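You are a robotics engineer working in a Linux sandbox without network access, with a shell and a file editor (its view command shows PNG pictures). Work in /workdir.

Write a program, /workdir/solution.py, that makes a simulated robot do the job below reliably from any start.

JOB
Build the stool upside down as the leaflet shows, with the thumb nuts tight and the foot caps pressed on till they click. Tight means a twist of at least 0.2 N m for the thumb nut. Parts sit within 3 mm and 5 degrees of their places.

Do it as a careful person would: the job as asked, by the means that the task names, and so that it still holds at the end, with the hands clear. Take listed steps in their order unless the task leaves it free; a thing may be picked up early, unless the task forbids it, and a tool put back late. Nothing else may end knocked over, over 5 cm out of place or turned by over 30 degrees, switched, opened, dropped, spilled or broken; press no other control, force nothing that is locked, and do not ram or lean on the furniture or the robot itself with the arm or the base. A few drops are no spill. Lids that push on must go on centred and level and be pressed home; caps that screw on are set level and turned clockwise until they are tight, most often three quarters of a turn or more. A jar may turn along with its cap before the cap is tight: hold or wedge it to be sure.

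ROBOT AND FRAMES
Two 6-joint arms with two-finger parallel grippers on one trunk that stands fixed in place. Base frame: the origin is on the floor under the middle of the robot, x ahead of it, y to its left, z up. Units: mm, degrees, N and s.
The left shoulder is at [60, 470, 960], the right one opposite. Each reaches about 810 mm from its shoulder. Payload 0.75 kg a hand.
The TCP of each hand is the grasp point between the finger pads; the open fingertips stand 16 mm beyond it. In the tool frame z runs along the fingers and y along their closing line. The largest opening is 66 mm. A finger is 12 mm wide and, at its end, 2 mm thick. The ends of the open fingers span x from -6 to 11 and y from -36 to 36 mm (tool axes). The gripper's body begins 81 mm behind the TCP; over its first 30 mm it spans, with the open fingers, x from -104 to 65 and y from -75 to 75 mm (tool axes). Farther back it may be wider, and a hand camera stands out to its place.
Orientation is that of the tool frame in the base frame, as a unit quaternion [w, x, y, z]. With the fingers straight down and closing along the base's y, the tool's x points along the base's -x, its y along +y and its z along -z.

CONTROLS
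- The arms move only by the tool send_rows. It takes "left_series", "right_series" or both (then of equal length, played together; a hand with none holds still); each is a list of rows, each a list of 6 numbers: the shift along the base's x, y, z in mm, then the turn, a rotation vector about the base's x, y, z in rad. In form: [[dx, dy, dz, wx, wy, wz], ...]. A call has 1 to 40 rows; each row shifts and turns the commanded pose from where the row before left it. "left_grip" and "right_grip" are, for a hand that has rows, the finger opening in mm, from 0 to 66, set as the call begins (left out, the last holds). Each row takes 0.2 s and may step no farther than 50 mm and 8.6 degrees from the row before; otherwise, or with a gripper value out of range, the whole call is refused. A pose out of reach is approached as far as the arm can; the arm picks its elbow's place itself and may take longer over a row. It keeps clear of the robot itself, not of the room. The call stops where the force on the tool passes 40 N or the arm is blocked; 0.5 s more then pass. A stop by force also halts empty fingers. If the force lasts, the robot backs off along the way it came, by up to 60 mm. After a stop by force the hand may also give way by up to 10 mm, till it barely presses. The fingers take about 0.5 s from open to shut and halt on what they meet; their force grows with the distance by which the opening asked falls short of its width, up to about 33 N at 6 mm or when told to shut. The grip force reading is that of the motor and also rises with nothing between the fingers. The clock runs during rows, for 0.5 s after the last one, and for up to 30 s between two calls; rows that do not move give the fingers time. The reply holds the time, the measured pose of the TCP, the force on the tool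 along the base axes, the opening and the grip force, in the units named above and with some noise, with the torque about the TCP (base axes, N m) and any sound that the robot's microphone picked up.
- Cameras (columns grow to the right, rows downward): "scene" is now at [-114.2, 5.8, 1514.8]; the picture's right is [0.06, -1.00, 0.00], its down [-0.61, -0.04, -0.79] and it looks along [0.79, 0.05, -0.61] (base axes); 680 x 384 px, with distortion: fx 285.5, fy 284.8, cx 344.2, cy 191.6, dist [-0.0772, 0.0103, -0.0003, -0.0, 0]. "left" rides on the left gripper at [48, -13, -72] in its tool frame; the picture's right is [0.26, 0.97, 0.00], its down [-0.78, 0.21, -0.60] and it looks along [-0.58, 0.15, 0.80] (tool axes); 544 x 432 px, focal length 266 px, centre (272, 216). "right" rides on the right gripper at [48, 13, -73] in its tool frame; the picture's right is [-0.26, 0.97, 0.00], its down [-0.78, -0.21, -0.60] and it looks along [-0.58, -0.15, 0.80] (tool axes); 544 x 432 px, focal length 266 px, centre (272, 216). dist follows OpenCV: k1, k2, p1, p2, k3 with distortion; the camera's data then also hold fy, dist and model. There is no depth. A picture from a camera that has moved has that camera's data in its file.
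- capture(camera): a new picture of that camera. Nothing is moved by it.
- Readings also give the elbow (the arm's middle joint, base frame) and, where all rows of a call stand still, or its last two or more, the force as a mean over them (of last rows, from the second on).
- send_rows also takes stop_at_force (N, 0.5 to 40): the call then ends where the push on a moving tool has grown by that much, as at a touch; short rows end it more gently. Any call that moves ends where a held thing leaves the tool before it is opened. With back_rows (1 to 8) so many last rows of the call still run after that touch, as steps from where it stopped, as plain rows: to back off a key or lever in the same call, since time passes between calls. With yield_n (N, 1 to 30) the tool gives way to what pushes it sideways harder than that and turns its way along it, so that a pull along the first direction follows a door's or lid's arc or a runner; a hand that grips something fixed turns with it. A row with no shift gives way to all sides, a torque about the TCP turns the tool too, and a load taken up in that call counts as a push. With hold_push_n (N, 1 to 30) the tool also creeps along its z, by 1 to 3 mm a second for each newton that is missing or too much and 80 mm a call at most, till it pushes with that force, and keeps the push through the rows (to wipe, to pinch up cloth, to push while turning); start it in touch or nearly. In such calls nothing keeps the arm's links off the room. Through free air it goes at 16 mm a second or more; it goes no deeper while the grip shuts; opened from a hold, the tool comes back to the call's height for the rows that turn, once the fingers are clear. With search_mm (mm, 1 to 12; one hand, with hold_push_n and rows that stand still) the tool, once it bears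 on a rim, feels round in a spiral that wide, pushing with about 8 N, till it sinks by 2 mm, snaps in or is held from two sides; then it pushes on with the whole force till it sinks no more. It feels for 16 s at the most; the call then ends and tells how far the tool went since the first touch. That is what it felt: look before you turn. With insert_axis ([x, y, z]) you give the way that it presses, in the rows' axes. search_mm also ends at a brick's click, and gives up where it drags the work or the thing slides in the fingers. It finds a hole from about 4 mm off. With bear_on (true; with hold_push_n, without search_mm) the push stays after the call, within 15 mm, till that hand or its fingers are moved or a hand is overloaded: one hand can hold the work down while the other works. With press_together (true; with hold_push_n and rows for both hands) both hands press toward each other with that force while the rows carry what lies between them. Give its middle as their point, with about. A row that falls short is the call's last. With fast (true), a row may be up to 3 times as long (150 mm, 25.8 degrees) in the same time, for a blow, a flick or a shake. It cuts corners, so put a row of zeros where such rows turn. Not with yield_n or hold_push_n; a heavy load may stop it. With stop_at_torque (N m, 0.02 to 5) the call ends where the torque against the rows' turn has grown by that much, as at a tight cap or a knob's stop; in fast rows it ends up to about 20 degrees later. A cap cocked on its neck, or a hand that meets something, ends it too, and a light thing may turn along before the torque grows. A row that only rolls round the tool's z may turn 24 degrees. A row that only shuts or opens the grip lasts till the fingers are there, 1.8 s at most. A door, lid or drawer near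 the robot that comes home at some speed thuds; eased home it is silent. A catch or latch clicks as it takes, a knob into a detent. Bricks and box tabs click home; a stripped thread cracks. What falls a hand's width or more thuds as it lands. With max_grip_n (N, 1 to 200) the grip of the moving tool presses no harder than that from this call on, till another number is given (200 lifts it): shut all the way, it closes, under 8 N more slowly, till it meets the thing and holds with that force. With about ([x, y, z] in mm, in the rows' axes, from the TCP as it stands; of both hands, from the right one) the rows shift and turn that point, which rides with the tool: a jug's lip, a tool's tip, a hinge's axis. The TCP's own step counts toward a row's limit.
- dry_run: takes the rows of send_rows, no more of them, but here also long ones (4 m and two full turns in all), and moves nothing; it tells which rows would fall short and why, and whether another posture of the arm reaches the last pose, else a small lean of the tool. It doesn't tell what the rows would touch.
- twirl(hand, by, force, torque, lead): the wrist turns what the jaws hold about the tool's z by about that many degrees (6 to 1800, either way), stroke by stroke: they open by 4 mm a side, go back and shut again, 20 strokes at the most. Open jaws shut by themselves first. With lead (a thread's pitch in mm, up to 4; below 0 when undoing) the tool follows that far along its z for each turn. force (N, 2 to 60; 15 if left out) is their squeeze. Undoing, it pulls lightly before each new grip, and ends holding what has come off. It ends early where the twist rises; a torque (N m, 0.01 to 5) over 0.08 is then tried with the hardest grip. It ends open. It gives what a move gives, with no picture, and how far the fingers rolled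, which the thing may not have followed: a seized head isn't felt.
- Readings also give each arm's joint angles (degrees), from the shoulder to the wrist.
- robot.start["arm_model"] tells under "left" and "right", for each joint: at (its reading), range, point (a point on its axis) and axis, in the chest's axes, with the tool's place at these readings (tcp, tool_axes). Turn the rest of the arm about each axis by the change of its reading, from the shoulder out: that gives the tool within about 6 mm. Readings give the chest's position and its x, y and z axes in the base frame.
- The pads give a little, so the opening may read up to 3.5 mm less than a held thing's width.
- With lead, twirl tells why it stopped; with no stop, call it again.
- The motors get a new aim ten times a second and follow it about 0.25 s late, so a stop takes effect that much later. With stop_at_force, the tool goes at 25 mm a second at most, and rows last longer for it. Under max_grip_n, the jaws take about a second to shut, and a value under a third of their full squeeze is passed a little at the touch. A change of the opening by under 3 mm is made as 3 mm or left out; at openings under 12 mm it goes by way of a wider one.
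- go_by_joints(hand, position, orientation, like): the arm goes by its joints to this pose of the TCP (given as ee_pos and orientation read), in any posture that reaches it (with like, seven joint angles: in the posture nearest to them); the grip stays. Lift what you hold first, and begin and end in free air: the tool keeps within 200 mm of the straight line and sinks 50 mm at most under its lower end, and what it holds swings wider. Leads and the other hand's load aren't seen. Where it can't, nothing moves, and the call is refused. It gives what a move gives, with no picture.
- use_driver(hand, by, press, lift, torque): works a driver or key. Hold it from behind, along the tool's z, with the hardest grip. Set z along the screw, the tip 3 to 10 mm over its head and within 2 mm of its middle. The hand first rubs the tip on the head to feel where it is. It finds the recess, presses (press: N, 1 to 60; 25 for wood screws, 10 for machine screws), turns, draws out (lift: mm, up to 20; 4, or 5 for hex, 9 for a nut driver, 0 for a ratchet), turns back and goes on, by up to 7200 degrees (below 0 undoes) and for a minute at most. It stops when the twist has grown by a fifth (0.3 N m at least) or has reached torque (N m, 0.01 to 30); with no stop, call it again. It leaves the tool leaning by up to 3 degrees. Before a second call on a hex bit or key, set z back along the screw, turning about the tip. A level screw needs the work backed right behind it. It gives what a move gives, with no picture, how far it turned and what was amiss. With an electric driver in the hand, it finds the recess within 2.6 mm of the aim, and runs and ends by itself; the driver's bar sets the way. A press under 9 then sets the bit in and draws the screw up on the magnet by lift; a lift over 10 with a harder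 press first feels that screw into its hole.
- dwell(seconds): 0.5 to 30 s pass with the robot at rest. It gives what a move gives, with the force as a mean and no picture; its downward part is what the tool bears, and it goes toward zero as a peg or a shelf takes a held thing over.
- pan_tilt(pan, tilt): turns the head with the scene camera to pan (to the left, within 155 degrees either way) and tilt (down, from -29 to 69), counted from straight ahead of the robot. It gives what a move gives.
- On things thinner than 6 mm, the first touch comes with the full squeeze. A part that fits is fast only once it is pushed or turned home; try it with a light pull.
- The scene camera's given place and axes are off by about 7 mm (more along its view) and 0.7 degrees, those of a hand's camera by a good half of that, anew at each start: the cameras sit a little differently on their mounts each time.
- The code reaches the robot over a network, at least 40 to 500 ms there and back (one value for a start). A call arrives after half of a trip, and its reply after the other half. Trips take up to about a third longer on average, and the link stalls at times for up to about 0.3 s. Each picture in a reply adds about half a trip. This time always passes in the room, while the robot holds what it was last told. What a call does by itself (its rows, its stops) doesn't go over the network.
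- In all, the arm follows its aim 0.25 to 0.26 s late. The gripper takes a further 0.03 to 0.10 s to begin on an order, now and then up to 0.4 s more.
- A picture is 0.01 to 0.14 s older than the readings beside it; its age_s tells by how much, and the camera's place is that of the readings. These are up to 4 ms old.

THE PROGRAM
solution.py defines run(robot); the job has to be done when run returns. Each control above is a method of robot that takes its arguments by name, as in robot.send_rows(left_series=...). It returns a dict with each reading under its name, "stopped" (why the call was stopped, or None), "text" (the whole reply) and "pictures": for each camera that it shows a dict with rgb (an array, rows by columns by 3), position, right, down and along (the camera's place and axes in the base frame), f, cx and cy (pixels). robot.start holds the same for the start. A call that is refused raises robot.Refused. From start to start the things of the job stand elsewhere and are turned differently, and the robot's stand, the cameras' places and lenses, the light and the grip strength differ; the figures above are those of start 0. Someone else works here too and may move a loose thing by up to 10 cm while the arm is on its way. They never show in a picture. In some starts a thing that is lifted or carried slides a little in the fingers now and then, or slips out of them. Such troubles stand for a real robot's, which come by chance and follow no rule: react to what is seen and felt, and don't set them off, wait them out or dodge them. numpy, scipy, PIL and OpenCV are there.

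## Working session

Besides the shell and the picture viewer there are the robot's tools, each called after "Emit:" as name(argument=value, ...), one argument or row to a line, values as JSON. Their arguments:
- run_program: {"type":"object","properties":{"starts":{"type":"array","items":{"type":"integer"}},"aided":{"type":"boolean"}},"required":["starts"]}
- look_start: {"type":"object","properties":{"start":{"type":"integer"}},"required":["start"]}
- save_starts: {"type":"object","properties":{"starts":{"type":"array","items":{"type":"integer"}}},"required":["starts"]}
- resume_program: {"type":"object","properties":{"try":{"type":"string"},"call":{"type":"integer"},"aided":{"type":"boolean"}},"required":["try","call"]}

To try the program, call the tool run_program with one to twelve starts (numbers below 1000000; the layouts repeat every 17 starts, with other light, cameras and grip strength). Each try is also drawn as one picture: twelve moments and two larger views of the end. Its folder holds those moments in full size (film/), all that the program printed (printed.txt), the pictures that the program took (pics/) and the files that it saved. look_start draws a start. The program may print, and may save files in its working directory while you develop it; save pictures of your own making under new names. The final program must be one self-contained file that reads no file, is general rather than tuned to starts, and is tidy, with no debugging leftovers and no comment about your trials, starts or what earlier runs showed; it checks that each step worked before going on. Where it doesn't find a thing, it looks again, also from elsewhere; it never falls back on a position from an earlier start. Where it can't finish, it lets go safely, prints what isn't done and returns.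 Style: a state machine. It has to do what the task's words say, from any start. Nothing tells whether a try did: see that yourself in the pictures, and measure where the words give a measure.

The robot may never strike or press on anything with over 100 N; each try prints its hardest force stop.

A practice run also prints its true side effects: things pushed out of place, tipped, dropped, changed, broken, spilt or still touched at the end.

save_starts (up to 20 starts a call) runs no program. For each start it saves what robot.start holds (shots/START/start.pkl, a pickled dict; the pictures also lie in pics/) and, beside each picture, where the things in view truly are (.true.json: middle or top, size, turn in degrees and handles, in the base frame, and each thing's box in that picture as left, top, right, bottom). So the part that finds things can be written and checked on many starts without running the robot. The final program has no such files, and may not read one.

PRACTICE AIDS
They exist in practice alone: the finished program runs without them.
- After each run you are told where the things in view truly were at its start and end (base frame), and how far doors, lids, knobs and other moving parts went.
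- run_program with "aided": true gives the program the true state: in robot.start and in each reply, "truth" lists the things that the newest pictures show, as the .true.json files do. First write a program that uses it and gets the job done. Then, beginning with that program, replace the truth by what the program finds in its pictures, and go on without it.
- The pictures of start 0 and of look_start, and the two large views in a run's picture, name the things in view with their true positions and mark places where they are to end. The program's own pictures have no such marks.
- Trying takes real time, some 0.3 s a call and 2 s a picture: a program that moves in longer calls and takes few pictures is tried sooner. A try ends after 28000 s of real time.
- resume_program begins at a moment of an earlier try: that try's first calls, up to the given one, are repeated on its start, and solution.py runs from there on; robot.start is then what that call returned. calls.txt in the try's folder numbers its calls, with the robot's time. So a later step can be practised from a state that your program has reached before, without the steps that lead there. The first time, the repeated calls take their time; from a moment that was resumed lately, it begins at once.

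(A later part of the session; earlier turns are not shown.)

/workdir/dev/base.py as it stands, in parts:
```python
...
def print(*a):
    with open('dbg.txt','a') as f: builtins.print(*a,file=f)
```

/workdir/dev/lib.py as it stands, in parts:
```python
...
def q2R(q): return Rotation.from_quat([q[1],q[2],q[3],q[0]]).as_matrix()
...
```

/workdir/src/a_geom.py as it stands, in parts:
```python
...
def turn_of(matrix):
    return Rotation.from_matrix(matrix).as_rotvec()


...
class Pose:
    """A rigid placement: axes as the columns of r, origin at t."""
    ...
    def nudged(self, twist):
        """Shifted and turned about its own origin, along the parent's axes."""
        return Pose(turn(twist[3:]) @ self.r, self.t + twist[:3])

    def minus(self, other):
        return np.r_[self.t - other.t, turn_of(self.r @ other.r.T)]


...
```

View /workdir/v/a.png

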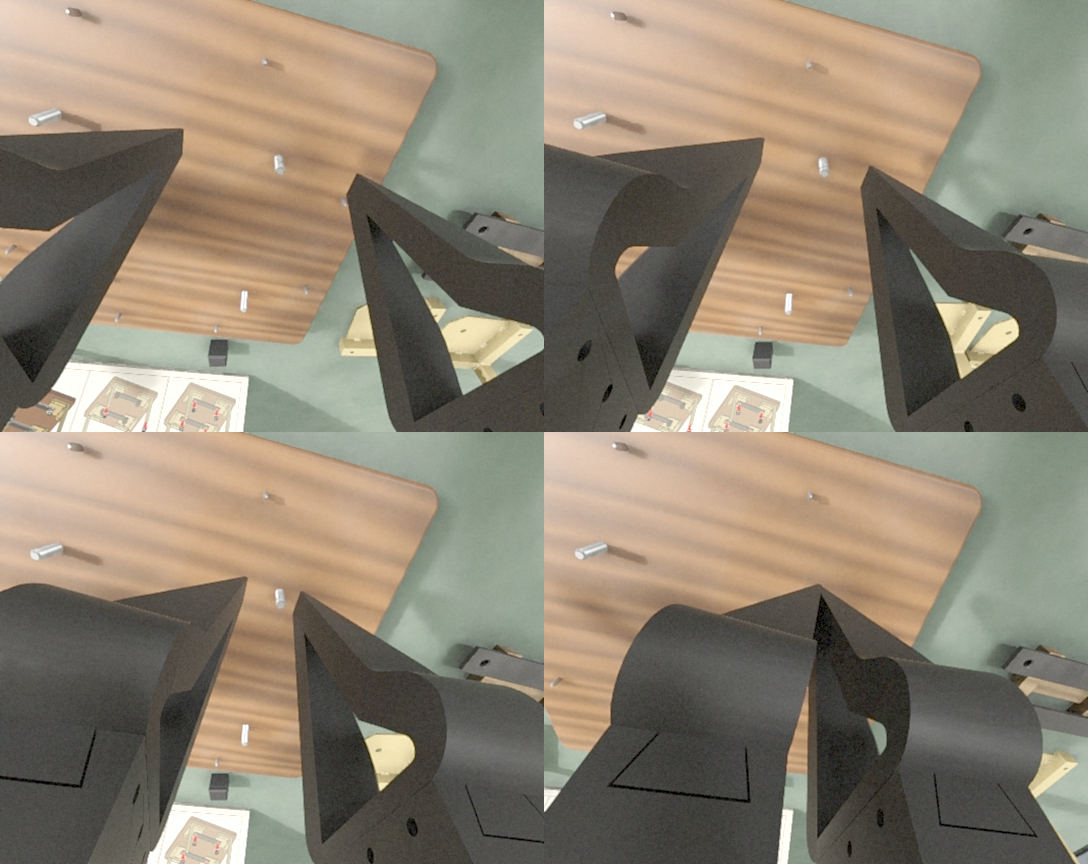

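```bash
cd /workdir && cat > dev/an2.py <<'EOF'
exec(open('/workdir/dev/lib.py').read())
sys.path.insert(0,'dev'); from kin import Kin,J
L=pickle.load(open('runs/006_start1/log.pkl','rb')); st=L[0][1]
D=pickle.load(open('dev/ba3.pkl','rb'))
for h in('left','right'):
    K=Kin(st['arm_model'][h]); d=[x for x in D if x[0]==h]
    Q=np.array([np.array(x[1][h+'_joint angles'])[J] for x in d])
    T=[Pose(q2R(x[1][h+'_orientation']),x[1][h+'_ee_pos']) for x in d]
    G=[Pose(x[2],x[3]) for x in d]; F=[Pose(x[4],x[5]) for x in d]
    M=[t.inv*g for t,g in zip(T,G)]
    print(h,len(d),'mount',np.mean([m.t for m in M],0),np.std([m.t for m in M],0))
    fk=lambda q:Pose(*K.fk(q)[::-1])
    print('fk-read',np.abs([fk(q).minus(t)*[1,1,1,57,57,57] for q,t in zip(Q,T)]).max(0))
    def tau(q):
        p,R,Jm,A,P=K.fk(q,True)
        ms=[(1,.8,(P[1]+P[2])/2+.2*(P[2]-P[1])),(2,.33,P[2]+.35*(P[4]-P[2])),(3,.42,P[2]+.85*(P[4]-P[2])),(4,.12,P[4]+R[:,2]*40),(5,.6,p-R[:,2]*115-R[:,0]*12)]
        return np.array([sum(m*9.81e-3*np.cross(c-P[i],-Z)@A[i] for k,m,c in ms if k>=i) for i in range(6)])
    TA=np.array([tau(q) for q in Q])
    def model(x,i,use):
        dq=x[:6]+use[0]*x[6:12]*TA[i]+use[1]*x[18:24]*np.tanh(TA[i]/.05)+use[2]*x[24:30]*(Q[i]-Q.mean(0))/57
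        t=fk(Q[i]+dq)*fk(Q[i]).inv*T[i]
        return Pose().nudged(x[30:36]*use[3])*t*M[0].nudged(x[12:18])
    for use in [(0,0,0,0),(1,0,0,0),(1,1,0,0),(1,0,1,0),(1,0,0,1),(1,1,1,1)]:
        def res(x):
            r=np.array([model(x,i,use).minus(F[i])*[1,1,1,200,200,200] for i in range(len(d))])
            return np.r_[r.ravel(),x[:12]/5,x[12:15]/4,x[15:18]/.01,x[18:30]/2,x[30:33]/5,x[33:]/.02]
        s=optimize.least_squares(res,np.zeros(36),loss='soft_l1'); x=s.x
        r=np.array([model(x,i,use).minus(F[i])*[1,1,1,57.3,57.3,57.3] for i in range(len(d))])
        print(use,'rms',r.std(0),'\n  off',x[:6],'flex',x[6:12],'mount',x[12:15],x[15:18]*57.3,'\n  play',x[18:24],'gain',x[24:30],'base',x[30:33],x[33:]*57)
        if use==(1,0,0,0):
            E=[]
            for i in range(len(d)):
                Jm=K.fk(Q[i],True)[2]; e=(F[i]*M[0].nudged(x[12:18]).inv).minus(T[i]); E.append(np.degrees(np.linalg.solve(Jm,e)))
            E=np.array(E)
    print(np.c_[E,TA,Q.round()])
EOF
python3 dev/an2.py
```

```text
left 34 mount [ 48.46 -12.97 -72.55] [0.35 0.25 0.22]
fk-read [0.53 0.48 0.59 0.11 0.13 0.14]
(0, 0, 0, 0) rms [1.77 1.65 0.91 0.26 0.24 0.14] 
  off [-1.63  0.76 -1.12  2.86  2.76 -6.96] flex [-0.  0.  0. -0.  0. -0.] mount [-1.96  3.88 -5.2 ] [ 0.3  -0.24  0.01] 
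  play [0. 0. 0. 0. 0. 0.] gain [0. 0. 0. 0. 0. 0.] base [0. 0. 0.] [0. 0. 0.]
(1, 0, 0, 0) rms [1.52 1.71 0.63 0.25 0.25 0.14] 
  off [-1.61  1.71 -1.86  2.86  2.59 -6.95] flex [ 0.   -0.11  0.23 -1.8  -0.79  2.85] mount [-1.7   3.85 -7.07] [ 0.31 -0.2   0.01] 
  play [0. 0. 0. 0. 0. 0.] gain [0. 0. 0. 0. 0. 0.] base [0. 0. 0.] [0. 0. 0.]
(1, 1, 0, 0) rms [1.49 1.72 0.63 0.25 0.25 0.14] 
  off [-1.61  1.48 -1.66  2.85  2.69 -6.94] flex [ 0.   -0.11  0.25 -2.13 -0.59  0.21] mount [-1.57  3.81 -7.1 ] [ 0.34 -0.14  0.01] 
  play [ 0.    0.23 -0.25 -0.07 -0.18  0.4 ] gain [0. 0. 0. 0. 0. 0.] base [0. 0. 0.] [0. 0. 0.]
(1, 0, 1, 0) rms [1.57 1.43 0.66 0.26 0.24 0.16] 
  off [-1.6   2.32 -3.16  2.86  2.92 -6.94] flex [-0.   -0.22  0.62 -2.39 -2.47  0.64] mount [-1.32  3.93 -6.52] [ 0.33 -0.16  0.01] 
  play [-0. -0.  0.  0. -0. -0.] gain [-0.29  0.81  0.28  0.62 -0.57  0.05] base [0. 0. 0.] [0. 0. 0.]
(1, 0, 0, 1) rms [0.54 0.46 0.66 0.1  0.14 0.09] 
  off [-1.1   0.3  -0.24  2.5   2.53 -5.49] flex [ 0.   -0.02  0.   -0.61 -0.62  2.3 ] mount [-1.42  1.77 -4.78] [ 0.19 -0.16  0.03] 
  play [-0.  0.  0. -0.  0. -0.] gain [ 0. -0. -0. -0.  0.  0.] base [2.11 2.32 1.78] [-0.27  0.11 -0.79]
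(1, 1, 1, 1) rms [0.47 0.41 0.6  0.11 0.14 0.08] 
  off [-1.06  1.02 -1.05  2.49  2.59 -5.51] flex [ 0.   -0.16  0.34 -0.27 -1.36  0.09] mount [-1.49  1.71 -4.08] [ 0.21 -0.14  0.03] 
  play [ 0.    0.16 -0.16 -0.09 -0.16  0.12] gain [ 0.07  0.88  0.33  0.13 -0.18  0.07] base [2.01 2.31 3.53] [-0.26  0.13 -0.73]
[[  -1.79    0.76   -0.9     2.9     2.31   -7.27    0.      6.35    3.04    0.05    0.05   -0.     49.     22.    100.     -0.     58.     49.  ]
 [  -1.62    1.04   -1.21    5.61    2.29   -9.47    0.      6.27    3.04   -0.      0.35    0.     43.     21.    109.      1.     18.     -2.  ]
 [  -1.8     0.88   -0.9     4.78    2.19   -8.89    0.      6.01    3.16   -0.02    0.31   -0.01   46.     17.    109.      2.     27.    -13.  ]
 [  -1.68    0.94   -1.34    3.38    2.69   -7.3     0.      6.75    3.33    0.05    0.22    0.02   51.     23.     95.     -1.     44.     49.  ]
 [  -1.65    0.51   -0.4     2.86    2.     -7.03    0.      6.31    3.21   -0.01    0.1     0.     49.     19.     98.      1.     58.     -4.  ]
 [  -1.81    1.     -1.26    3.3     2.53   -7.44    0.      6.35    3.28    0.04    0.13    0.01   43.     19.     97.     -0.     55.     40.  ]
 [  -2.07    0.87   -0.79    4.01    2.1    -8.38    0.      4.87    2.96    0.04    0.21    0.01   51.      7.    121.     -0.     34.     44.  ]
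 [  -1.61    0.87   -0.99    2.93    2.4    -7.07    0.      6.29    3.37   -0.01    0.11    0.     41.     17.     94.      1.     64.     -1.  ]
 [  -1.65    0.72   -1.2     2.85    2.74   -6.9     0.      8.27    3.48    0.08    0.01    0.     59.     40.     58.     -1.     81.     85.  ]
 [  -2.29    0.9    -0.6     5.58    1.82  -10.      0.      4.17    3.15    0.03    0.32    0.02   50.     -2.    128.     -1.     25.     29.  ]
 [  -2.1     0.82   -0.62    3.67    2.02   -8.04    0.      4.14    3.27   -0.      0.22    0.     46.     -3.    123.      1.     44.      2.  ]
 [  -1.7     0.93   -1.25    4.29    2.57   -8.31    0.      6.46    3.18    0.03    0.3     0.02   50.     21.    103.      0.     29.     36.  ]
 [  -1.69    0.96   -1.15    3.76    2.24   -7.75    0.      6.78    3.53   -0.08    0.26   -0.03   31.     21.     90.      2.     41.    -86.  ]
 [  -1.55    0.6    -0.53    2.8     1.92   -6.79    0.      6.63    3.36   -0.06    0.04    0.     31.     21.     88.      1.     71.    -53.  ]
 [  -1.59    0.77   -0.64    2.96    1.8    -6.9     0.      6.4     3.32   -0.06    0.09   -0.     29.     19.     94.      1.     62.    -54.  ]
 [  -1.97    0.91   -0.72    3.71    1.93   -7.79    0.      6.1     3.44   -0.07    0.16   -0.02   33.     15.     96.      1.     55.    -72.  ]
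 [  -1.72    1.28   -1.57    3.63    2.4    -7.57    0.      6.75    3.55   -0.07    0.19   -0.03   27.     20.     86.      1.     52.   -100.  ]
 [  -1.95    0.61   -0.55    3.07    2.2    -7.39    0.      5.03    3.3     0.03    0.13    0.     51.      5.    110.     -0.     57.     33.  ]
 [  -1.95    1.08   -1.01    5.42    2.05   -9.5     0.      6.44    3.12   -0.07    0.26   -0.03   39.     22.    104.      2.     27.    -82.  ]
 [  -1.8     0.46   -0.41    2.97    2.13   -7.36    0.      6.33    3.17    0.05    0.09    0.     60.     20.     99.     -1.     57.     47.  ]
 [  -1.74    0.77   -0.7     2.88    2.13   -7.18    0.      5.69    3.25   -0.02    0.09   -0.     41.     12.    103.      1.     62.    -18.  ]
 [  -2.05    0.79   -0.67    3.5     2.     -7.75    0.      5.25    3.4     0.03    0.19    0.01   46.      6.    108.     -0.     52.     28.  ]
 [  -1.68    0.87   -0.92    3.72    2.11   -7.63    0.      7.06    3.31   -0.04    0.23   -0.01   39.     27.     92.      1.     43.    -34.  ]
 [  -1.58    0.71   -0.77    2.91    2.13   -7.14    0.      7.09    3.27   -0.06    0.06   -0.     34.     28.     86.      1.     64.    -53.  ]
 [  -1.74    0.8    -0.84    3.45    2.06   -7.6     0.      7.15    3.33   -0.07    0.11   -0.01   35.     28.     86.      1.     56.    -74.  ]
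 [  -2.16    0.84   -0.58    5.05    1.76   -9.33    0.      4.76    3.29    0.02    0.32    0.01   50.      3.    119.      0.     30.     20.  ]
 [  -1.69    0.53   -0.51    3.02    2.05   -7.22    0.      6.48    3.17   -0.03    0.1    -0.     46.     22.     97.      1.     57.    -22.  ]
 [  -1.6     1.7    -2.85    2.92    3.76   -6.8     0.      8.13    3.52    0.05    0.03   -0.     45.     38.     58.     -1.     86.     45.  ]
 [  -1.37    1.06   -1.66    2.7     2.76   -6.67    0.      8.17    3.31    0.05    0.05   -0.     45.     42.     70.     -1.     68.     45.  ]
 [  -1.76    0.86   -0.94    2.96    2.11   -7.36    0.      6.16    2.57    0.04    0.03   -0.     45.     25.    109.     -1.     48.     46.  ]
 [  -1.34    1.88   -2.5     3.14    3.44   -7.      0.      5.08    2.64    0.01    0.08    0.      8.     12.    121.      0.     46.      8.  ]
 [  -0.78    2.13   -2.6     2.81    3.44   -6.23    0.      3.33    1.88   -0.01    0.06    0.     -8.      3.    146.      0.     32.     -8.  ]
 [  -1.28    1.72   -2.35    2.9     3.07   -6.47    0.      6.63    3.05    0.02    0.07    0.     16.     25.     97.      0.     58.     16.  ]
 [  -1.76    1.86   -1.79    2.95    2.39   -7.14    0.      4.69    3.48    0.01    0.06   -0.     12.      0.    103.      0.     78.     12.  ]]
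right 21 mount [ 48.79  13.38 -72.23] [0.47 0.42 0.21]
fk-read [0.59 0.41 0.85 0.18 0.09 0.13]
(0, 0, 0, 0) rms [0.82 0.68 0.68 0.09 0.16 0.09] 
  off [ 1.47  0.54 -0.76 -3.8   0.19  1.82] flex [0. 0. 0. 0. 0. 0.] mount [-3.97  0.99 -1.21] [-0.25  0.08 -0.01] 
  play [0. 0. 0. 0. 0. 0.] gain [0. 0. 0. 0. 0. 0.] base [0. 0. 0.] [0. 0. 0.]
(1, 0, 0, 0) rms [0.81 0.63 0.67 0.11 0.16 0.09] 
  off [ 1.47  0.69 -0.59 -3.81  0.22  1.83] flex [ 0.   -0.01 -0.06  0.41 -0.27  0.74] mount [-3.99  1.05 -1.66] [-0.27  0.06 -0.01] 
  play [0. 0. 0. 0. 0. 0.] gain [0. 0. 0. 0. 0. 0.] base [0. 0. 0.] [0. 0. 0.]
(1, 1, 0, 0) rms [0.83 0.62 0.68 0.1  0.15 0.08] 
  off [ 1.47  0.63 -0.42 -3.8  -0.17  1.82] flex [-0.   -0.01 -0.09  0.48 -0.57  0.03] mount [-3.93  1.02 -1.85] [-0.25  0.09 -0.01] 
  play [ 0.    0.1  -0.07 -0.05  0.44  0.13] gain [0. 0. 0. 0. 0. 0.] base [0. 0. 0.] [0. 0. 0.]
(1, 0, 1, 0) rms [0.48 0.7  0.74 0.08 0.14 0.1 ] 
  off [ 1.47 -1.16 -0.22 -3.84  0.05  1.84] flex [-0.    0.24 -0.17 -0.17  0.69 -0.27] mount [-3.84  1.2  -1.52] [-0.28  0.07 -0.01] 
  play [-0.  0.  0.  0. -0.  0.] gain [-0.21 -0.87  0.5  -1.15  0.59  0.04] base [0. 0. 0.] [0. 0. 0.]
(1, 0, 0, 1) rms [0.34 0.31 0.63 0.09 0.12 0.08] 
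  off [ 1.33  0.65 -0.27 -3.68 -0.24  1.34] flex [ 0.   -0.04 -0.01 -0.16 -0.2   1.2 ] mount [-3.95  0.78 -3.05] [-0.34  0.03 -0.01] 
  play [-0.  0. -0. -0.  0. -0.] gain [-0.  0.  0.  0.  0. -0.] base [-0.95  0.64 -0.87] [-0.21  0.07 -0.31]
(1, 1, 1, 1) rms [0.34 0.28 0.59 0.06 0.1  0.07] 
  off [ 1.21  1.32  0.01 -3.62 -1.03  1.3 ] flex [ 0.   -0.18  0.03  0.39  0.47  0.06] mount [-3.81  0.81 -3.28] [-0.32  0.08 -0.01] 
  play [-0.    0.21  0.   -0.15  0.3   0.25] gain [ 0.17  0.73  0.05 -0.71  0.46  0.02] base [-0.74  0.77 -0.09] [-0.25  0.06 -0.22]
[[  1.52   0.82  -1.12  -4.05   0.23   1.94   0.     7.19   3.71   0.02   0.3    0.02  60.    24.    80.     1.    49.    29.  ]
 [  1.51   0.57  -0.82  -3.99   0.26   1.9    0.     7.16   3.66  -0.06   0.28  -0.02  48.    24.    82.     2.    49.   -42.  ]
 [  1.49   0.68  -0.88  -4.01   0.03   2.02   0.     7.67   3.47   0.06   0.26   0.03  65.    32.    81.     0.    41.    65.  ]
 [  1.46   0.63  -0.96  -3.72   0.3    1.7    0.     7.29   3.54  -0.06   0.19  -0.01  47.    27.    80.     2.    58.   -45.  ]
 [  1.54   0.6   -0.87  -4.     0.16   1.95   0.     8.11   3.56  -0.07   0.2   -0.02  45.    37.    70.     1.    54.   -71.  ]
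 [  1.46   0.73  -1.1   -3.69   0.31   1.78   0.     8.09   3.53  -0.05   0.18  -0.01  54.    37.    70.     2.    60.   -32.  ]
 [  1.53   0.52  -0.43  -4.72  -0.42   2.61   0.     6.68   3.41   0.     0.38   0.01  57.    21.    99.     5.    23.    12.  ]
 [  1.5    0.93  -1.34  -3.9    0.44   1.98   0.     7.37   3.7    0.03   0.26   0.02  65.    26.    76.     1.    56.    34.  ]
 [  1.59   0.59  -0.81  -4.     0.15   1.98   0.     7.26   3.56  -0.06   0.23  -0.01  50.    26.    82.     2.    53.   -40.  ]
 [  1.46   0.71  -1.17  -3.74   0.47   1.99   0.     7.88   3.58  -0.02   0.17   0.    51.    34.    70.     2.    66.    -5.  ]
 [  1.45   0.5   -0.67  -3.79   0.01   1.85   0.     7.6    3.38  -0.05   0.23  -0.01  46.    33.    84.     2.    44.   -43.  ]
 [  1.44   0.53  -0.46  -4.61  -0.36   2.55   0.     7.3    3.29   0.02   0.39   0.02  57.    30.    94.     5.    18.    23.  ]
 [  1.54   0.49  -0.64  -4.08   0.07   2.01   0.     7.22   3.36  -0.06   0.27  -0.02  46.    28.    90.     3.    37.   -51.  ]
 [  1.51   0.56  -0.81  -3.88   0.11   2.06   0.     6.73   3.39   0.     0.25   0.01  58.    22.    94.     2.    44.     9.  ]
 [  1.32   0.89  -1.68  -3.53   1.01   1.58   0.     7.41   3.67  -0.02   0.26  -0.    55.    27.    77.     2.    55.    -9.  ]
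 [  1.4    0.51  -0.57  -3.74  -0.08   1.64   0.     7.33   3.48  -0.05   0.29  -0.02  48.    28.    87.     2.    38.   -39.  ]
 [  1.54   0.34  -0.3   -3.71  -0.2    1.87   0.     6.61   2.78   0.03   0.06   0.    39.    28.   101.     0.    51.    39.  ]
 [  1.54   0.49  -0.68  -3.49   0.     1.65   0.     5.98   2.42   0.04   0.03  -0.    56.    25.   112.     0.    44.    56.  ]
 [  1.42   0.42  -0.5   -3.78  -0.05   1.78   0.     8.44   3.47   0.04   0.06   0.    36.    43.    60.     0.    76.    36.  ]
 [  1.6    0.2   -0.34  -3.79   0.12   2.19   0.     6.67   3.07   0.01   0.05   0.    16.    25.    96.     1.    61.    16.  ]
 [  1.83   0.4   -0.31  -3.86  -0.21   2.14   0.     5.28   3.5    0.02   0.05   0.    26.     6.    95.     1.    80.    26.  ]]
```

```bash
cd /workdir
cat > dev/an3.py <<'EOF'
exec(open('/workdir/dev/lib.py').read())
sys.path.insert(0,'dev'); from kin import Kin,J
L=pickle.load(open('runs/006_start1/log.pkl','rb')); st=L[0][1]
print(L[5][1]['left_orientation'],L[5][1]['left_ee_pos'],L[5][1]['left_wrist_force'],L[5][1]['left_wrist_torque'],L[5][1]['left_joint angles'])
print(st['arm_model']['left'])
rows=[]
for tag,r in L:
    if 'cmd' not in r: continue
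    h,p,R=r['cmd']; K=Kin(st['arm_model'][h]); q0=np.array(r[h+'_joint angles'])[J]
    q=K.ik(np.array(r[h+'_ee_pos']),q2R(r[h+'_orientation']),q0); qc=K.ik(p,R,q0)
    pp,RR,Jm,A,P=K.fk(q,True); Jm[:3]/=1000
    t=Jm.T@np.r_[r[h+'_wrist_force'],r[h+'_wrist_torque']]
    ms=[(1,.8,(P[1]+P[2])/2+.2*(P[2]-P[1])),(2,.33,P[2]+.35*(P[4]-P[2])),(3,.42,P[2]+.85*(P[4]-P[2])),(4,.12,P[4]+RR[:,2]*40),(5,.6,pp-RR[:,2]*115-RR[:,0]*12)]
    g=np.array([sum(m*9.81e-3*np.cross(c-P[i],-Z)@A[i] for k,m,c in ms if k>=i) for i in range(6)])
    rows.append((h,tag,q,q-qc,t,g))
for h in('left','right'):
  for j in range(6):
    d=[x for x in rows if x[0]==h]; e=np.array([x[3][j] for x in d]); A=np.array([[x[4][j],x[5][j],1] for x in d])
    c=np.linalg.lstsq(A,e,rcond=None)[0]; print(h,j+1,'deg/Nm',c,'res',np.std(A@c-e).round(3),'range',e.min().round(2),e.max().round(2))
for x in rows[-42:]: print(x[0][0],x[2].round(),x[3],x[4],x[5][1:])
EOF
python3 dev/an3.py
```

```text
[0.005, -0.001, 1.0, -0.003] [340.0, 150.9, 866.2] [0.5, -0.3, 0.8] [0.03, 0.07, -0.01] [48.9, 21.2, 0.0, 99.3, -0.3, 58.9, 49.0]
{'at': [21.76, -5.56, 0.0, 102.99, 0.11, 83.18, 21.68], 'range': [[-175.0, 175.0], [-104.0, 70.0], [0.0, 0.0], [2.0, 178.0], [-175.0, 175.0], [-105.0, 126.0], [-175.0, 175.0]], 'point': [[60.0, 470.0, -48.0], [60.0, 470.0, 0.0], [60.0, 470.0, 0.0], [88.1, 458.8, 304.4], [272.3, 385.3, 278.5], [364.4, 348.5, 265.5], [363.2, 348.7, 160.8]], 'axis': [[0.0, 0.0, -1.0], [0.3707, 0.9287, 0.0], [0.0, 0.0, 0.0], [0.3707, 0.9287, 0.0], [-0.9209, 0.3676, 0.1294], [0.3705, 0.9288, -0.0019], [0.0107, -0.0022, 0.9999]], 'slides': [False, False, False, False, False, False, False], 'tcp': [362.3, 348.9, 65.8], 'tool_axes': [[-1.0, 0.0003, 0.0099], [0.0003, 1.0, 0.0022], [-0.0099, 0.0022, -0.9999]]}
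left 1 deg/Nm [0.23 0.   0.13] res 0.21 range -0.58 0.92
left 2 deg/Nm [-0.   -0.39  2.85] res 0.703 range -1.06 1.97
left 3 deg/Nm [ 0.43 -1.44  4.96] res 0.224 range -0.9 1.55
left 4 deg/Nm [ -0.33 -16.68   0.34] res 0.277 range -1.02 2.76
left 5 deg/Nm [-0.11  2.42 -0.35] res 0.405 range -0.96 1.79
left 6 deg/Nm [ 2.   41.51  0.32] res 0.467 range -2.54 1.12
right 1 deg/Nm [ 0.11  0.   -0.5 ] res 0.209 range -1.04 -0.14
right 2 deg/Nm [ 1.61 -0.73  5.64] res 0.963 range -1.27 2.71
right 3 deg/Nm [ 0.58 -1.27  3.41] res 1.05 range -2.53 1.13
right 4 deg/Nm [2.22 4.76 2.19] res 1.24 range -0.11 4.88
right 5 deg/Nm [ -1.02 -10.31   4.84] res 1.272 range -0.12 4.65
right 6 deg/Nm [-18.58 -10.95  -1.86] res 1.212 range -5.15 -0.29
l [51. 23. 95. -1. 44. 49.] [ 0.13 -0.48  1.15 -0.94 -0.65  0.52] [-0.28  0.29  1.33 -0.08  0.72 -0.02] [6.75 3.33 0.05 0.22 0.02]
l [49. 19. 98.  1. 59. -4.] [-0.15  1.55 -0.18  0.82 -0.33 -0.52] [-0.09  0.13 -1.   -0.03 -0.82 -0.  ] [ 6.31  3.21 -0.01  0.1   0.  ]
l [43. 19. 97. -0. 55. 40.] [ 0.46  0.51  1.17 -0.3  -0.25  0.3 ] [-0.15  0.79  1.13 -0.06  0.54 -0.01] [6.36 3.28 0.04 0.13 0.01]
l [ 51.   7. 121.  -0.  34.  44.] [-0.12  1.19 -0.33 -0.33  0.43  0.41] [-0.16 -0.01 -1.22 -0.05 -0.65  0.01] [4.87 2.96 0.04 0.21 0.01]
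l [41. 17. 94.  1. 64. -1.] [ 0.02 -0.58  0.95  0.74 -0.47 -0.1 ] [0.19 0.86 1.81 0.1  0.88 0.01] [ 6.29  3.37 -0.01  0.11  0.  ]
l [59. 41. 58. -1. 81. 85.] [ 0.23  0.06  0.49 -0.99  0.15  0.21] [ 0.07  1.09  1.89  0.03  1.17 -0.02] [8.27 3.48 0.08 0.01 0.  ]
l [ 50.  -2. 128.  -1.  25.  29.] [ 0.42  1.15 -0.41 -0.94  0.25  1.08] [ 0.09 -0.1  -0.94 -0.03 -0.45 -0.04] [4.17 3.15 0.03 0.32 0.02]
l [ 46.  -3. 123.   1.  44.   2.] [-0.15  0.81  1.09  0.86 -0.66 -0.47] [-0.07  0.75  0.63 -0.    0.04  0.04] [ 4.14  3.27 -0.    0.22  0.  ]
l [ 49.  21. 103.  -0.  29.  36.] [-0.17 -0.84  1.55 -0.08 -0.    0.04] [0.07 0.09 1.16 0.03 0.7  0.01] [6.46 3.19 0.03 0.3  0.02]
l [ 31.  21.  90.   2.  41. -86.] [-0.16  1.01  0.01  1.62  1.2  -0.91] [0.13 0.8  1.48 0.06 0.71 0.02] [ 6.77  3.53 -0.08  0.26 -0.03]
l [ 31.  21.  88.   1.  71. -53.] [-0.2  -0.41  0.76  0.76 -0.19 -1.03] [ 0.15  0.29  1.33  0.02  0.76 -0.  ] [ 6.63  3.36 -0.06  0.04  0.  ]
l [ 29.  19.  94.   1.  62. -54.] [-0.07  1.88 -0.55  0.87  0.98 -0.74] [ 0.17  0.43 -1.04  0.12 -0.87  0.03] [ 6.39  3.32 -0.06  0.09 -0.  ]
l [ 33.  15.  96.   1.  55. -72.] [-0.53  1.97 -0.9   1.16  1.44 -0.82] [ 0.32 -0.22 -1.68  0.08 -0.99 -0.01] [ 6.1   3.44 -0.07  0.16 -0.02]
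l [  27.   20.   86.    1.   52. -100.] [-0.04 -0.01  0.17  0.94  1.79 -0.63] [-0.19  0.45  1.48 -0.07  0.93 -0.01] [ 6.75  3.55 -0.07  0.19 -0.03]
l [ 51.   5. 110.  -0.  57.  33.] [-0.21  1.34 -0.24 -0.13  0.01 -0.52] [-0.13 -0.04 -1.3  -0.09 -0.75 -0.02] [5.03 3.3  0.03 0.13 0.  ]
l [ 39.  22. 104.   3.  27. -82.] [-0.3  -0.32  0.47  2.76  1.46 -2.54] [-0.4   0.02  1.2  -0.07  0.72  0.01] [ 6.44  3.12 -0.07  0.26 -0.03]
l [60. 20. 99. -1. 57. 47.] [ 0.3   1.5   0.79 -1.   -0.67  0.65] [-0.08  0.71  0.21 -0.04 -0.22  0.  ] [6.33 3.17 0.05 0.09 0.  ]
l [ 41.  12. 103.   1.  61. -18.] [ 0.07  1.33  0.13  0.71 -0.45 -0.16] [-0.11  0.05 -0.86 -0.03 -0.66 -0.01] [ 5.69  3.25 -0.03  0.09 -0.  ]
l [ 46.   6. 107.  -0.  52.  28.] [ 0.24  1.54 -0.18 -0.32 -0.17  0.34] [ 0.18 -0.   -1.13  0.08 -0.69  0.02] [5.25 3.4  0.03 0.19 0.01]
l [ 39.  27.  92.   1.  43. -34.] [-0.03 -0.32  0.94  0.9   0.17 -0.81] [0.45 0.57 1.59 0.11 0.95 0.01] [ 7.05  3.31 -0.04  0.23 -0.01]
l [ 34.  28.  86.   1.  64. -53.] [-0.05 -0.2   0.59  1.15  0.13 -0.39] [ 0.26  0.44  1.35  0.05  0.74 -0.02] [ 7.09  3.27 -0.06  0.06 -0.  ]
l [ 35.  28.  86.   1.  56. -74.] [-0.36  1.58 -0.12  0.89  1.64 -0.62] [ 0.04  0.72  0.98 -0.04  0.52 -0.02] [ 7.16  3.33 -0.07  0.11 -0.01]
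l [ 51.   3. 119.  -0.  30.  20.] [-0.02  1.28 -0.24 -0.04  0.19  0.17] [ 0.05 -0.27 -1.25  0.01 -0.58 -0.01] [4.75 3.29 0.02 0.32 0.01]
l [ 45.  22.  97.   1.  57. -23.] [ 0.02 -0.82  1.43  0.98 -0.69 -0.47] [0.59 0.58 1.62 0.23 0.82 0.03] [ 6.49  3.17 -0.03  0.1  -0.  ]
l [ 28.  -8. 112.  -0.  77.  28.] [ 0.92  0.71 -0.16 -0.31 -0.39  0.42] [-0.12  0.15 -0.96 -0.08 -0.8  -0.02] [ 3.78  3.48  0.03  0.06 -0.  ]
r [60. 24. 80.  1. 49. 29.] [-0.42 -0.99  0.62  1.35  0.61 -0.77] [0.25 0.04 1.   0.07 0.76 0.02] [7.19 3.71 0.03 0.3  0.02]
r [ 48.  24.  82.   2.  49. -42.] [-0.45  1.55 -2.53  2.39  3.41 -1.68] [-0.48  0.01 -0.85 -0.11 -0.54 -0.02] [ 7.17  3.66 -0.06  0.28 -0.02]
r [65. 32. 81. -0. 41. 65.] [-0.14 -1.27  1.13 -0.11 -0.12 -0.29] [-0.7   0.02  0.47 -0.21  0.38 -0.01] [7.67 3.47 0.06 0.26 0.03]
r [ 47.  27.  80.   2.  58. -45.] [-0.33  2.71 -2.19  1.71  3.24 -0.88] [ 0.41  1.15  0.49  0.22 -0.16  0.06] [ 7.29  3.54 -0.06  0.19 -0.01]
r [ 45.  37.  70.   1.  54. -71.] [-0.25  0.37 -2.31  1.49  4.65 -0.95] [ 0.43  0.12  1.09  0.11  0.91 -0.01] [ 8.11  3.56 -0.07  0.2  -0.02]
r [ 54.  37.  70.   2.  60. -32.] [-0.78  2.14 -1.81  1.77  2.69 -1.87] [ 0.17  1.12  0.69  0.    0.07 -0.  ] [ 8.09  3.53 -0.05  0.18 -0.01]
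r [57. 21. 99.  5. 23. 12.] [-0.78  1.35 -0.76  4.81  1.62 -5.15] [-0.27  0.72 -0.56  0.01 -0.39  0.04] [6.68 3.41 0.   0.38 0.01]
r [65. 26. 76.  1. 56. 34.] [-0.54 -1.01  0.59  0.99 -0.1  -1.5 ] [ 0.22  0.02  0.83  0.04  0.6  -0.01] [7.37 3.7  0.03 0.26 0.02]
r [ 50.  26.  82.   2.  53. -40.] [-0.47  1.15 -2.29  2.19  3.37 -1.77] [-0.19 -0.15 -0.77 -0.05 -0.42 -0.03] [ 7.26  3.56 -0.06  0.23 -0.01]
r [51. 34. 70.  2. 66. -5.] [-0.61 -0.53 -0.36  1.6   1.15 -1.69] [-0.45  0.31  1.08 -0.16  0.69  0.01] [ 7.87  3.58 -0.02  0.17  0.  ]
r [ 46.  33.  84.   2.  44. -43.] [-0.42  2.14 -1.96  2.25  3.46 -2.28] [ 0.19  0.46 -1.04  0.05 -0.81 -0.01] [ 7.6   3.38 -0.05  0.23 -0.01]
r [57. 30. 94.  5. 18. 23.] [-0.6   1.34  0.1   4.88  0.47 -5.09] [-0.37  0.09 -0.78  0.01 -0.34  0.04] [7.31 3.29 0.02 0.39 0.02]
r [ 46.  28.  90.   3.  37. -51.] [-0.36  2.03 -1.2   3.08  3.21 -2.62] [0.27 1.16 0.63 0.05 0.04 0.02] [ 7.22  3.36 -0.06  0.27 -0.02]
r [58. 22. 94.  2. 44.  9.] [-0.63  1.54 -0.95  1.85  1.08 -2.21] [ 0.13  0.02 -1.13  0.02 -0.81 -0.03] [6.74 3.39 0.   0.25 0.01]
r [55. 27. 77.  2. 55. -9.] [-0.5  -0.58 -0.11  2.12  0.97 -1.81] [-0.08  0.49  1.38 -0.03  0.8   0.03] [ 7.42  3.67 -0.02  0.26 -0.  ]
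r [ 48.  28.  87.   2.  38. -39.] [-0.33 -0.36 -2.03  2.37  3.71 -2.22] [-0.08 -0.59 -0.36  0.02 -0.03  0.02] [ 7.33  3.48 -0.05  0.29 -0.02]
r [ 50.   4. 111.  43.  25. -54.] [-1.04  1.58 -1.69  0.28  3.34 -0.55] [-0.33 -0.11 -1.17  0.1  -0.5  -0.01] [ 5.21  3.59 -0.16  0.25  0.  ]
```

```bash
cd /workdir && cat > dev/an4.py <<'EOF'
exec(open('/workdir/dev/lib.py').read())
L=pickle.load(open('runs/006_start1/log.pkl','rb')); st=L[0][1]
t0=0
for tag,r in L:
    if 'cmd' not in r or tag not in('rand','a','look'): continue
    h,p,R=r['cmd']; Rm=q2R(r[h+'_orientation'])
    extra=[l for l in r['text'].split('\n') if not l.startswith(('left','right','time','chest','head'))]
    print(h[0],tag,r['time'],np.array(r[h+'_ee_pos'])-p,'tool',np.degrees(turn_of(R.T@Rm)),'base',np.degrees(turn_of(Rm@R.T)),r['stopped'],extra)
print(L[-20][1]['text'] if 'left_ee_pos' in L[-20][1] else L[-21][1]['text'])
EOF
python3 dev/an4.py | cut -c1-260
```

```text
l a 5.1 [-2.1  5.3  0.5] tool [-0.46  0.11  0.  ] base [0.46 0.11 0.  ] None []
l a 6.4 [0.  0.9 6.2] tool [ 0.34 -0.57 -0.11] base [-0.34 -0.57  0.11] None []
l rand 125.8 [-1.98  0.44 -7.76] tool [0.47 1.07 0.12] base [ 0.49  1.01 -0.36] None []
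l rand 126.8 [ -1.66   4.97 -16.51] tool [ 0.78  1.4  -0.55] base [0.64 1.55 0.24] None []
l rand 129.1 [-1.56  3.62 -1.67] tool [-0.41 -0.45  0.29] base [ 0.43 -0.51 -0.08] None []
l rand 131.2 [ -0.83  -1.09 -10.74] tool [ 0.75  0.99 -0.06] base [0.34 1.2  0.  ] None []
l rand 133.2 [ -6.59   2.27 -10.07] tool [-1.06  0.98  0.34] base [ 1.14  0.9  -0.3 ] None []
l rand 134.5 [ 0.51  1.7  -6.86] tool [-1.06  0.77 -0.25] base [1.08 0.72 0.31] None []
l rand 136.2 [-3.93  0.2  -0.28] tool [ 0.66 -0.11 -0.2 ] base [-0.57  0.37  0.15] None []
l rand 138.6 [-0.32  2.9  -3.14] tool [-0.79 -0.91  0.19] base [ 1.11 -0.47 -0.16] None []
l rand 140.7 [-0.63 -1.55 -5.82] tool [-0.64  0.78  0.14] base [ 0.91  0.46 -0.03] None []
l rand 142.1 [ -4.02   2.52 -10.53] tool [ 0.49  1.25 -0.3 ] base [0.45 1.3  0.12] None []
l rand 143.6 [-4.    7.17 -1.78] tool [-0.51  0.51 -0.12] base [0.57 0.42 0.16] None []
l rand 147.1 [ -4.59   0.21 -11.44] tool [ 2.28 -0.78 -0.47] base [ 0.21  2.44 -0.08] None []
l rand 148.9 [-3.03  0.71 -0.53] tool [ 0.56 -0.48  0.59] base [-0.54  0.5  -0.59] None []
l rand 149.8 [ -2.66  -0.94 -12.23] tool [2.3  0.77 0.24] base [ 0.48  2.37 -0.34] None []
l rand 151.4 [ -0.09   1.25 -12.02] tool [ 2.63  0.06 -0.37] base [0.65 2.57 0.12] None []
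l rand 152.7 [-6.8   0.99 -3.3 ] tool [ 1.79 -1.02 -0.  ] base [ 0.28  2.02 -0.28] None []
l rand 156.2 [ 1.78  0.65 -7.74] tool [-0.73  0.85  0.38] base [ 0.99  0.55 -0.36] None []
l rand 159.5 [-6.35  2.94 -2.3 ] tool [ 1.76 -0.83 -0.2 ] base [ 0.17  1.91 -0.37] None []
l rand 163.1 [ -1.69   3.96 -15.19] tool [-1.73  0.52  0.21] base [ 1.81  0.12 -0.12] None []
l rand 164.9 [-1.91 -1.89 -9.85] tool [ 0.9   0.77 -0.11] base [0.18 1.18 0.07] None []
l rand 166.8 [  0.11  -1.31 -10.01] tool [-0.72  0.97  0.09] base [ 1.01  0.67 -0.03] None []
l rand 169.0 [-5.47  1.97 -2.69] tool [0.94 0.33 0.12] base [ 0.07  0.95 -0.31] None []
l rand 170.4 [-4.67 -0.71 -1.26] tool [ 1.04 -0.5  -0.17] base [-0.57  1.01  0.12] None []
l rand 171.9 [ -5.28   4.44 -14.4 ] tool [ 3.15  0.26 -0.24] base [1.19 2.94 0.08] None []
l rand 174.8 [ 0.19  0.12 -8.31] tool [-0.46  1.15 -0.15] base [0.93 0.82 0.14] None []
l rand 176.7 [-5.59  1.42 -0.36] tool [ 0.73 -0.38 -0.04] base [-0.63  0.53 -0.01] None []
l a 179.1 [ 0.5 -4.6 -3. ] tool [-0.34  0.    0.57] base [ 0.34  0.   -0.57] None []
r rand 181.6 [-1.82 -4.19  4.61] tool [-0.61  0.61  0.48] base [ 0.28  0.94 -0.05] None []
r rand 183.8 [-0.96  1.88 -3.45] tool [-2.76  0.82  0.35] base [-0.77  2.77  0.44] None []
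r rand 187.3 [-0.12 -4.06  5.79] tool [-0.18 -0.23 -0.24] base [ 0.15 -0.31  0.17] None []
r rand 190.3 [ -2.59   0.11 -14.96] tool [-3.58  1.73  0.4 ] base [-1.82  3.56  0.05] None []
r rand 191.6 [-4.26 -1.93  4.82] tool [-2.92 -0.14  0.2 ] base [-1.14  2.69  0.23] None []
r rand 193.1 [  0.14  -3.67 -12.57] tool [-2.69  1.89 -0.2 ] base [-1.73  2.75  0.57] None []
r rand 195.1 [  0.06  -1.59 -10.98] tool [-0.72  2.43 -0.06] base [-1.23  2.01  0.93] None []
r rand 196.4 [ 1.24 -2.92  6.1 ] tool [-0.81 -0.08 -0.45] base [0.65 0.14 0.65] None []
r rand 198.7 [-1.59  0.75 -0.57] tool [-2.62  0.76  0.02] base [-0.75  2.56  0.55] None []
r rand 200.3 [-0.56 -1.76  6.41] tool [-1.37  0.15 -0.44] base [0.59 1.13 0.68] None []
r rand 202.1 [ -3.61  -1.78 -13.12] tool [-3.43  1.81 -0.22] base [-1.78  3.37  0.77] None []
r rand 204.4 [ -1.28  -3.63 -14.94] tool [-0.11  2.14  0.05] base [-1.08  1.73  0.68] None []
r rand 207.1 [ -6.29  -2.25 -16.8 ] tool [-4.1   1.4   0.24] base [-1.8   3.9   0.61] None []
r rand 209.3 [ 1.02 -0.43 -9.18] tool [-0.75  1.81 -0.27] base [-0.94  1.63  0.64] None []
r rand 210.3 [-2.32 -1.28  5.22] tool [-1.57  0.04 -0.1 ] base [0.59 1.29 0.67] None []
r rand 211.6 [-1.42  1.28 10.46] tool [-1.82  0.25 -0.05] base [-0.21  1.7   0.66] None []
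r look 213.1 [ 2.4  0.9 -6.2] tool [-1.95  1.77  0.36] base [-1.14  2.04  1.27] None []
time: 210.3
left_ee_pos: [327.8, 328.1, 998.2]
left_orientation: [-0.002, 0.004, 1.0, 0.003]
left_wrist_force: [1.1, -0.4, 0.0]
left_wrist_torque: [0.0, 0.0, -0.02]
left_gripper_width: 65.7
left_gripper_force: 0.0
left_joint angles: [28.1, -8.9, 0.0, 112.0, -0.3, 77.3, 27.7]
left_elbow: [70.9, 463.9, 1266.1]
right_ee_pos: [369.9, -13.3, 942.3]
right_orientation: [0.164, -0.517, 0.836, 0.088]
right_wrist_force: [-2.4, -3.7, -0.9]
right_wrist_torque: [0.07, -0.05, -0.03]
right_gripper_width: 66.0
right_gripper_force: 0.1
right_joint angles: [55.2, 26.7, 0.0, 77.3, 2.2, 54.7, -9.2]
right_elbow: [166.9, -315.0, 1201.0]
right joints allow a turn about the tool's z of: [180.0, -160.0]
chest position: [0.1, -0.1, 960.0]
chest axes: [[1.0, 0.0, 0.0], [0.0, 1.0, 0.0], [0.0, 0.0, 1.0]]
head pan, tilt: [8.6, 51.6]
```

```bash
cd /workdir && cat > dev/an4.py <<'EOF'
exec(open('/workdir/dev/lib.py').read())
L=pickle.load(open('runs/006_start1/log.pkl','rb')); st=L[0][1]
DOWN=np.diag([-1.,1,-1])
R=[r for t,r in L if 'left_ee_pos' in r]
for r in R[:6]+R[6:150:12]+R[150:158]:
    h='right';print(r['time'],r[h+'_ee_pos'],np.degrees(turn_of(q2R(r[h+'_orientation'])@DOWN.T)),r[h+'_joint angles'])
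for r in R[-24:]:
    h='left';print(r['time'],r[h+'_ee_pos'],np.degrees(turn_of(q2R(r[h+'_orientation'])@DOWN.T)),r[h+'_joint angles'])
EOF
python3 dev/an4.py | cut -c1-260; head -5 runs/006_start1/calls.txt | cut -c1-400
```

```text
0.0 [289.0, 17.2, 954.2] [-0.69  0.34  0.11] [64.8, 40.9, 0.0, 48.0, 0.0, 92.0, 64.7]
2.4 [333.3, -295.0, 1053.8] [0.57 0.46 0.  ] [32.2, -6.4, 0.0, 98.6, 0.7, 88.1, 32.1]
3.3 [333.2, -295.9, 1053.8] [0.57 0.57 0.  ] [32.0, -6.5, 0.0, 98.7, 0.8, 88.1, 32.0]
5.1 [333.0, -296.2, 1053.7] [0.57 0.57 0.  ] [32.0, -6.6, 0.0, 98.7, 0.8, 88.1, 32.0]
6.4 [332.8, -296.4, 1053.7] [0.46 0.69 0.  ] [32.0, -6.6, 0.0, 98.8, 0.8, 88.2, 31.9]
8.0 [332.7, -296.7, 1053.7] [ 0.46  0.69 -0.11] [32.0, -6.6, 0.0, 98.8, 0.8, 88.2, 31.9]
11.6 [332.3, -297.1, 1053.8] [ 0.46  0.69 -0.11] [31.9, -6.7, 0.0, 98.9, 0.8, 88.2, 31.9]
30.9 [331.2, -298.3, 1055.1] [ 0.57  0.57 -0.11] [31.8, -7.1, 0.0, 99.1, 0.8, 88.3, 31.9]
40.7 [330.8, -298.6, 1055.7] [ 0.57  0.57 -0.11] [31.8, -7.2, 0.0, 99.1, 0.9, 88.3, 31.9]
50.3 [331.0, -298.7, 1056.0] [ 0.69  0.46 -0.11] [31.8, -7.3, 0.0, 99.1, 0.9, 88.3, 31.8]
60.0 [330.9, -298.9, 1056.5] [ 0.69  0.46 -0.11] [31.8, -7.4, 0.0, 99.1, 0.9, 88.3, 31.8]
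69.6 [330.8, -299.0, 1056.9] [ 0.8   0.46 -0.11] [31.8, -7.4, 0.0, 99.1, 0.9, 88.3, 31.8]
79.3 [330.7, -299.0, 1057.2] [ 0.8   0.34 -0.11] [31.8, -7.5, 0.0, 99.1, 0.9, 88.3, 31.8]
88.8 [330.7, -299.1, 1057.4] [ 0.8   0.34 -0.11] [31.8, -7.5, 0.0, 99.1, 0.9, 88.3, 31.8]
98.5 [330.4, -298.8, 1057.6] [ 0.8   0.34 -0.11] [31.8, -7.6, 0.0, 99.1, 0.9, 88.3, 31.8]
108.0 [330.4, -298.8, 1057.7] [ 0.92  0.34 -0.11] [31.8, -7.6, 0.0, 99.1, 0.9, 88.3, 31.8]
126.8 [330.3, -298.9, 1057.9] [ 0.92  0.23 -0.11] [31.8, -7.6, 0.0, 99.1, 0.9, 88.3, 31.8]
149.8 [330.4, -299.1, 1058.0] [ 0.92  0.23 -0.11] [31.8, -7.7, 0.0, 99.1, 0.9, 88.3, 31.8]
176.7 [330.3, -299.1, 1058.1] [ 0.92  0.23 -0.11] [31.8, -7.7, 0.0, 99.1, 0.9, 88.3, 31.8]
179.1 [330.3, -299.1, 1058.1] [ 0.92  0.23 -0.11] [31.8, -7.7, 0.0, 99.1, 0.9, 88.3, 31.8]
181.6 [336.5, 13.5, 961.5] [ 20.01 -18.73  29.84] [59.9, 23.6, 0.0, 80.1, 1.4, 49.2, 28.7]
183.8 [421.8, -54.9, 947.5] [  3.96 -27.99  87.15] [48.3, 23.9, 0.0, 82.0, 2.3, 48.6, -41.6]
187.3 [300.8, 46.4, 879.2] [ 22.53 -10.63   0.23] [65.0, 32.4, 0.0, 81.4, 0.1, 41.3, 64.7]
190.3 [413.1, -79.0, 919.6] [  2.05 -16.8   91.29] [47.3, 26.7, 0.0, 80.5, 1.8, 57.6, -45.3]
191.6 [469.1, -56.8, 887.3] [ -3.7  -22.75 114.18] [44.9, 37.1, 0.0, 69.8, 1.4, 53.8, -71.2]
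193.1 [381.7, -12.7, 880.6] [  4.42 -13.26  85.38] [54.3, 37.2, 0.0, 69.8, 1.8, 60.4, -32.2]
176.7 [368.1, 152.4, 872.0] [ -1.7   -3.89 -67.45] [45.5, 21.7, 0.0, 97.3, 1.0, 57.0, -22.5]
179.1 [330.5, 325.4, 997.0] [ 0.34  0.   -0.57] [28.3, -8.3, 0.0, 111.5, -0.2, 77.0, 27.6]
181.6 [329.7, 326.6, 997.1] [ 0.34  0.23 -0.46] [28.2, -8.5, 0.0, 111.7, -0.2, 77.2, 27.7]
183.8 [329.4, 326.9, 997.0] [ 0.34  0.23 -0.46] [28.1, -8.5, 0.0, 111.8, -0.2, 77.2, 27.7]
187.3 [328.9, 327.2, 997.1] [ 0.34  0.34 -0.46] [28.1, -8.6, 0.0, 111.9, -0.2, 77.2, 27.7]
190.3 [328.6, 327.4, 997.1] [ 0.34  0.34 -0.46] [28.1, -8.6, 0.0, 111.9, -0.2, 77.2, 27.7]
191.6 [328.5, 327.5, 997.2] [ 0.34  0.34 -0.46] [28.1, -8.7, 0.0, 111.9, -0.2, 77.2, 27.7]
193.1 [328.4, 327.6, 997.2] [ 0.34  0.34 -0.46] [28.1, -8.7, 0.0, 111.9, -0.2, 77.3, 27.7]
195.1 [328.1, 327.8, 997.1] [ 0.34  0.34 -0.46] [28.1, -8.7, 0.0, 112.0, -0.2, 77.3, 27.7]
196.4 [328.0, 327.8, 997.2] [ 0.34  0.34 -0.46] [28.1, -8.7, 0.0, 112.0, -0.2, 77.3, 27.7]
198.7 [327.9, 327.9, 997.3] [ 0.34  0.34 -0.46] [28.1, -8.8, 0.0, 112.0, -0.2, 77.3, 27.7]
200.3 [327.9, 328.0, 997.4] [ 0.34  0.34 -0.46] [28.1, -8.8, 0.0, 112.0, -0.2, 77.3, 27.7]
202.1 [327.8, 328.1, 997.5] [ 0.34  0.34 -0.46] [28.1, -8.8, 0.0, 112.0, -0.2, 77.3, 27.7]
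204.4 [327.8, 328.2, 997.6] [ 0.34  0.23 -0.46] [28.1, -8.9, 0.0, 112.0, -0.2, 77.3, 27.7]
207.1 [327.9, 328.0, 998.0] [ 0.34  0.23 -0.46] [28.1, -8.9, 0.0, 112.0, -0.3, 77.3, 27.7]
209.3 [327.9, 328.1, 998.1] [ 0.34  0.23 -0.46] [28.1, -8.9, 0.0, 112.0, -0.3, 77.3, 27.7]
210.3 [327.8, 328.1, 998.2] [ 0.34  0.23 -0.46] [28.1, -8.9, 0.0, 112.0, -0.3, 77.3, 27.7]
211.6 [327.8, 328.1, 998.2] [ 0.34  0.23 -0.46] [28.0, -9.0, 0.0, 112.0, -0.3, 77.3, 27.7]
213.1 [327.8, 328.1, 998.3] [ 0.34  0.23 -0.46] [28.0, -9.0, 0.0, 112.0, -0.3, 77.3, 27.7]
214.4 [376.5, 192.7, 960.0] [ 0.34 -0.34 -0.23] [41.4, 14.1, 0.0, 90.7, -0.4, 75.2, 41.3]
216.4 [376.3, 190.0, 960.4] [ -0.47   0.   -44.67] [41.3, 14.4, 0.0, 90.3, 0.4, 75.4, -3.5]
218.5 [376.1, 190.2, 960.4] [ -0.89   0.25 -89.84] [41.1, 14.5, 0.0, 90.1, 0.8, 75.7, -48.9]
220.4 [376.6, 191.3, 959.7] [  -1.61    1.02 -134.56] [41.0, 15.1, 0.0, 89.4, 0.8, 76.8, -93.9]
222.4 [377.1, 191.5, 960.5] [  -2.51    1.61 -179.4 ] [41.1, 15.5, 0.0, 88.7, 0.3, 77.6, -138.4]
1 2.4 s send_rows
2 3.3 s send_rows
3 5.1 s send_rows
4 5.2 s capture
5 6.4 s send_rows
```

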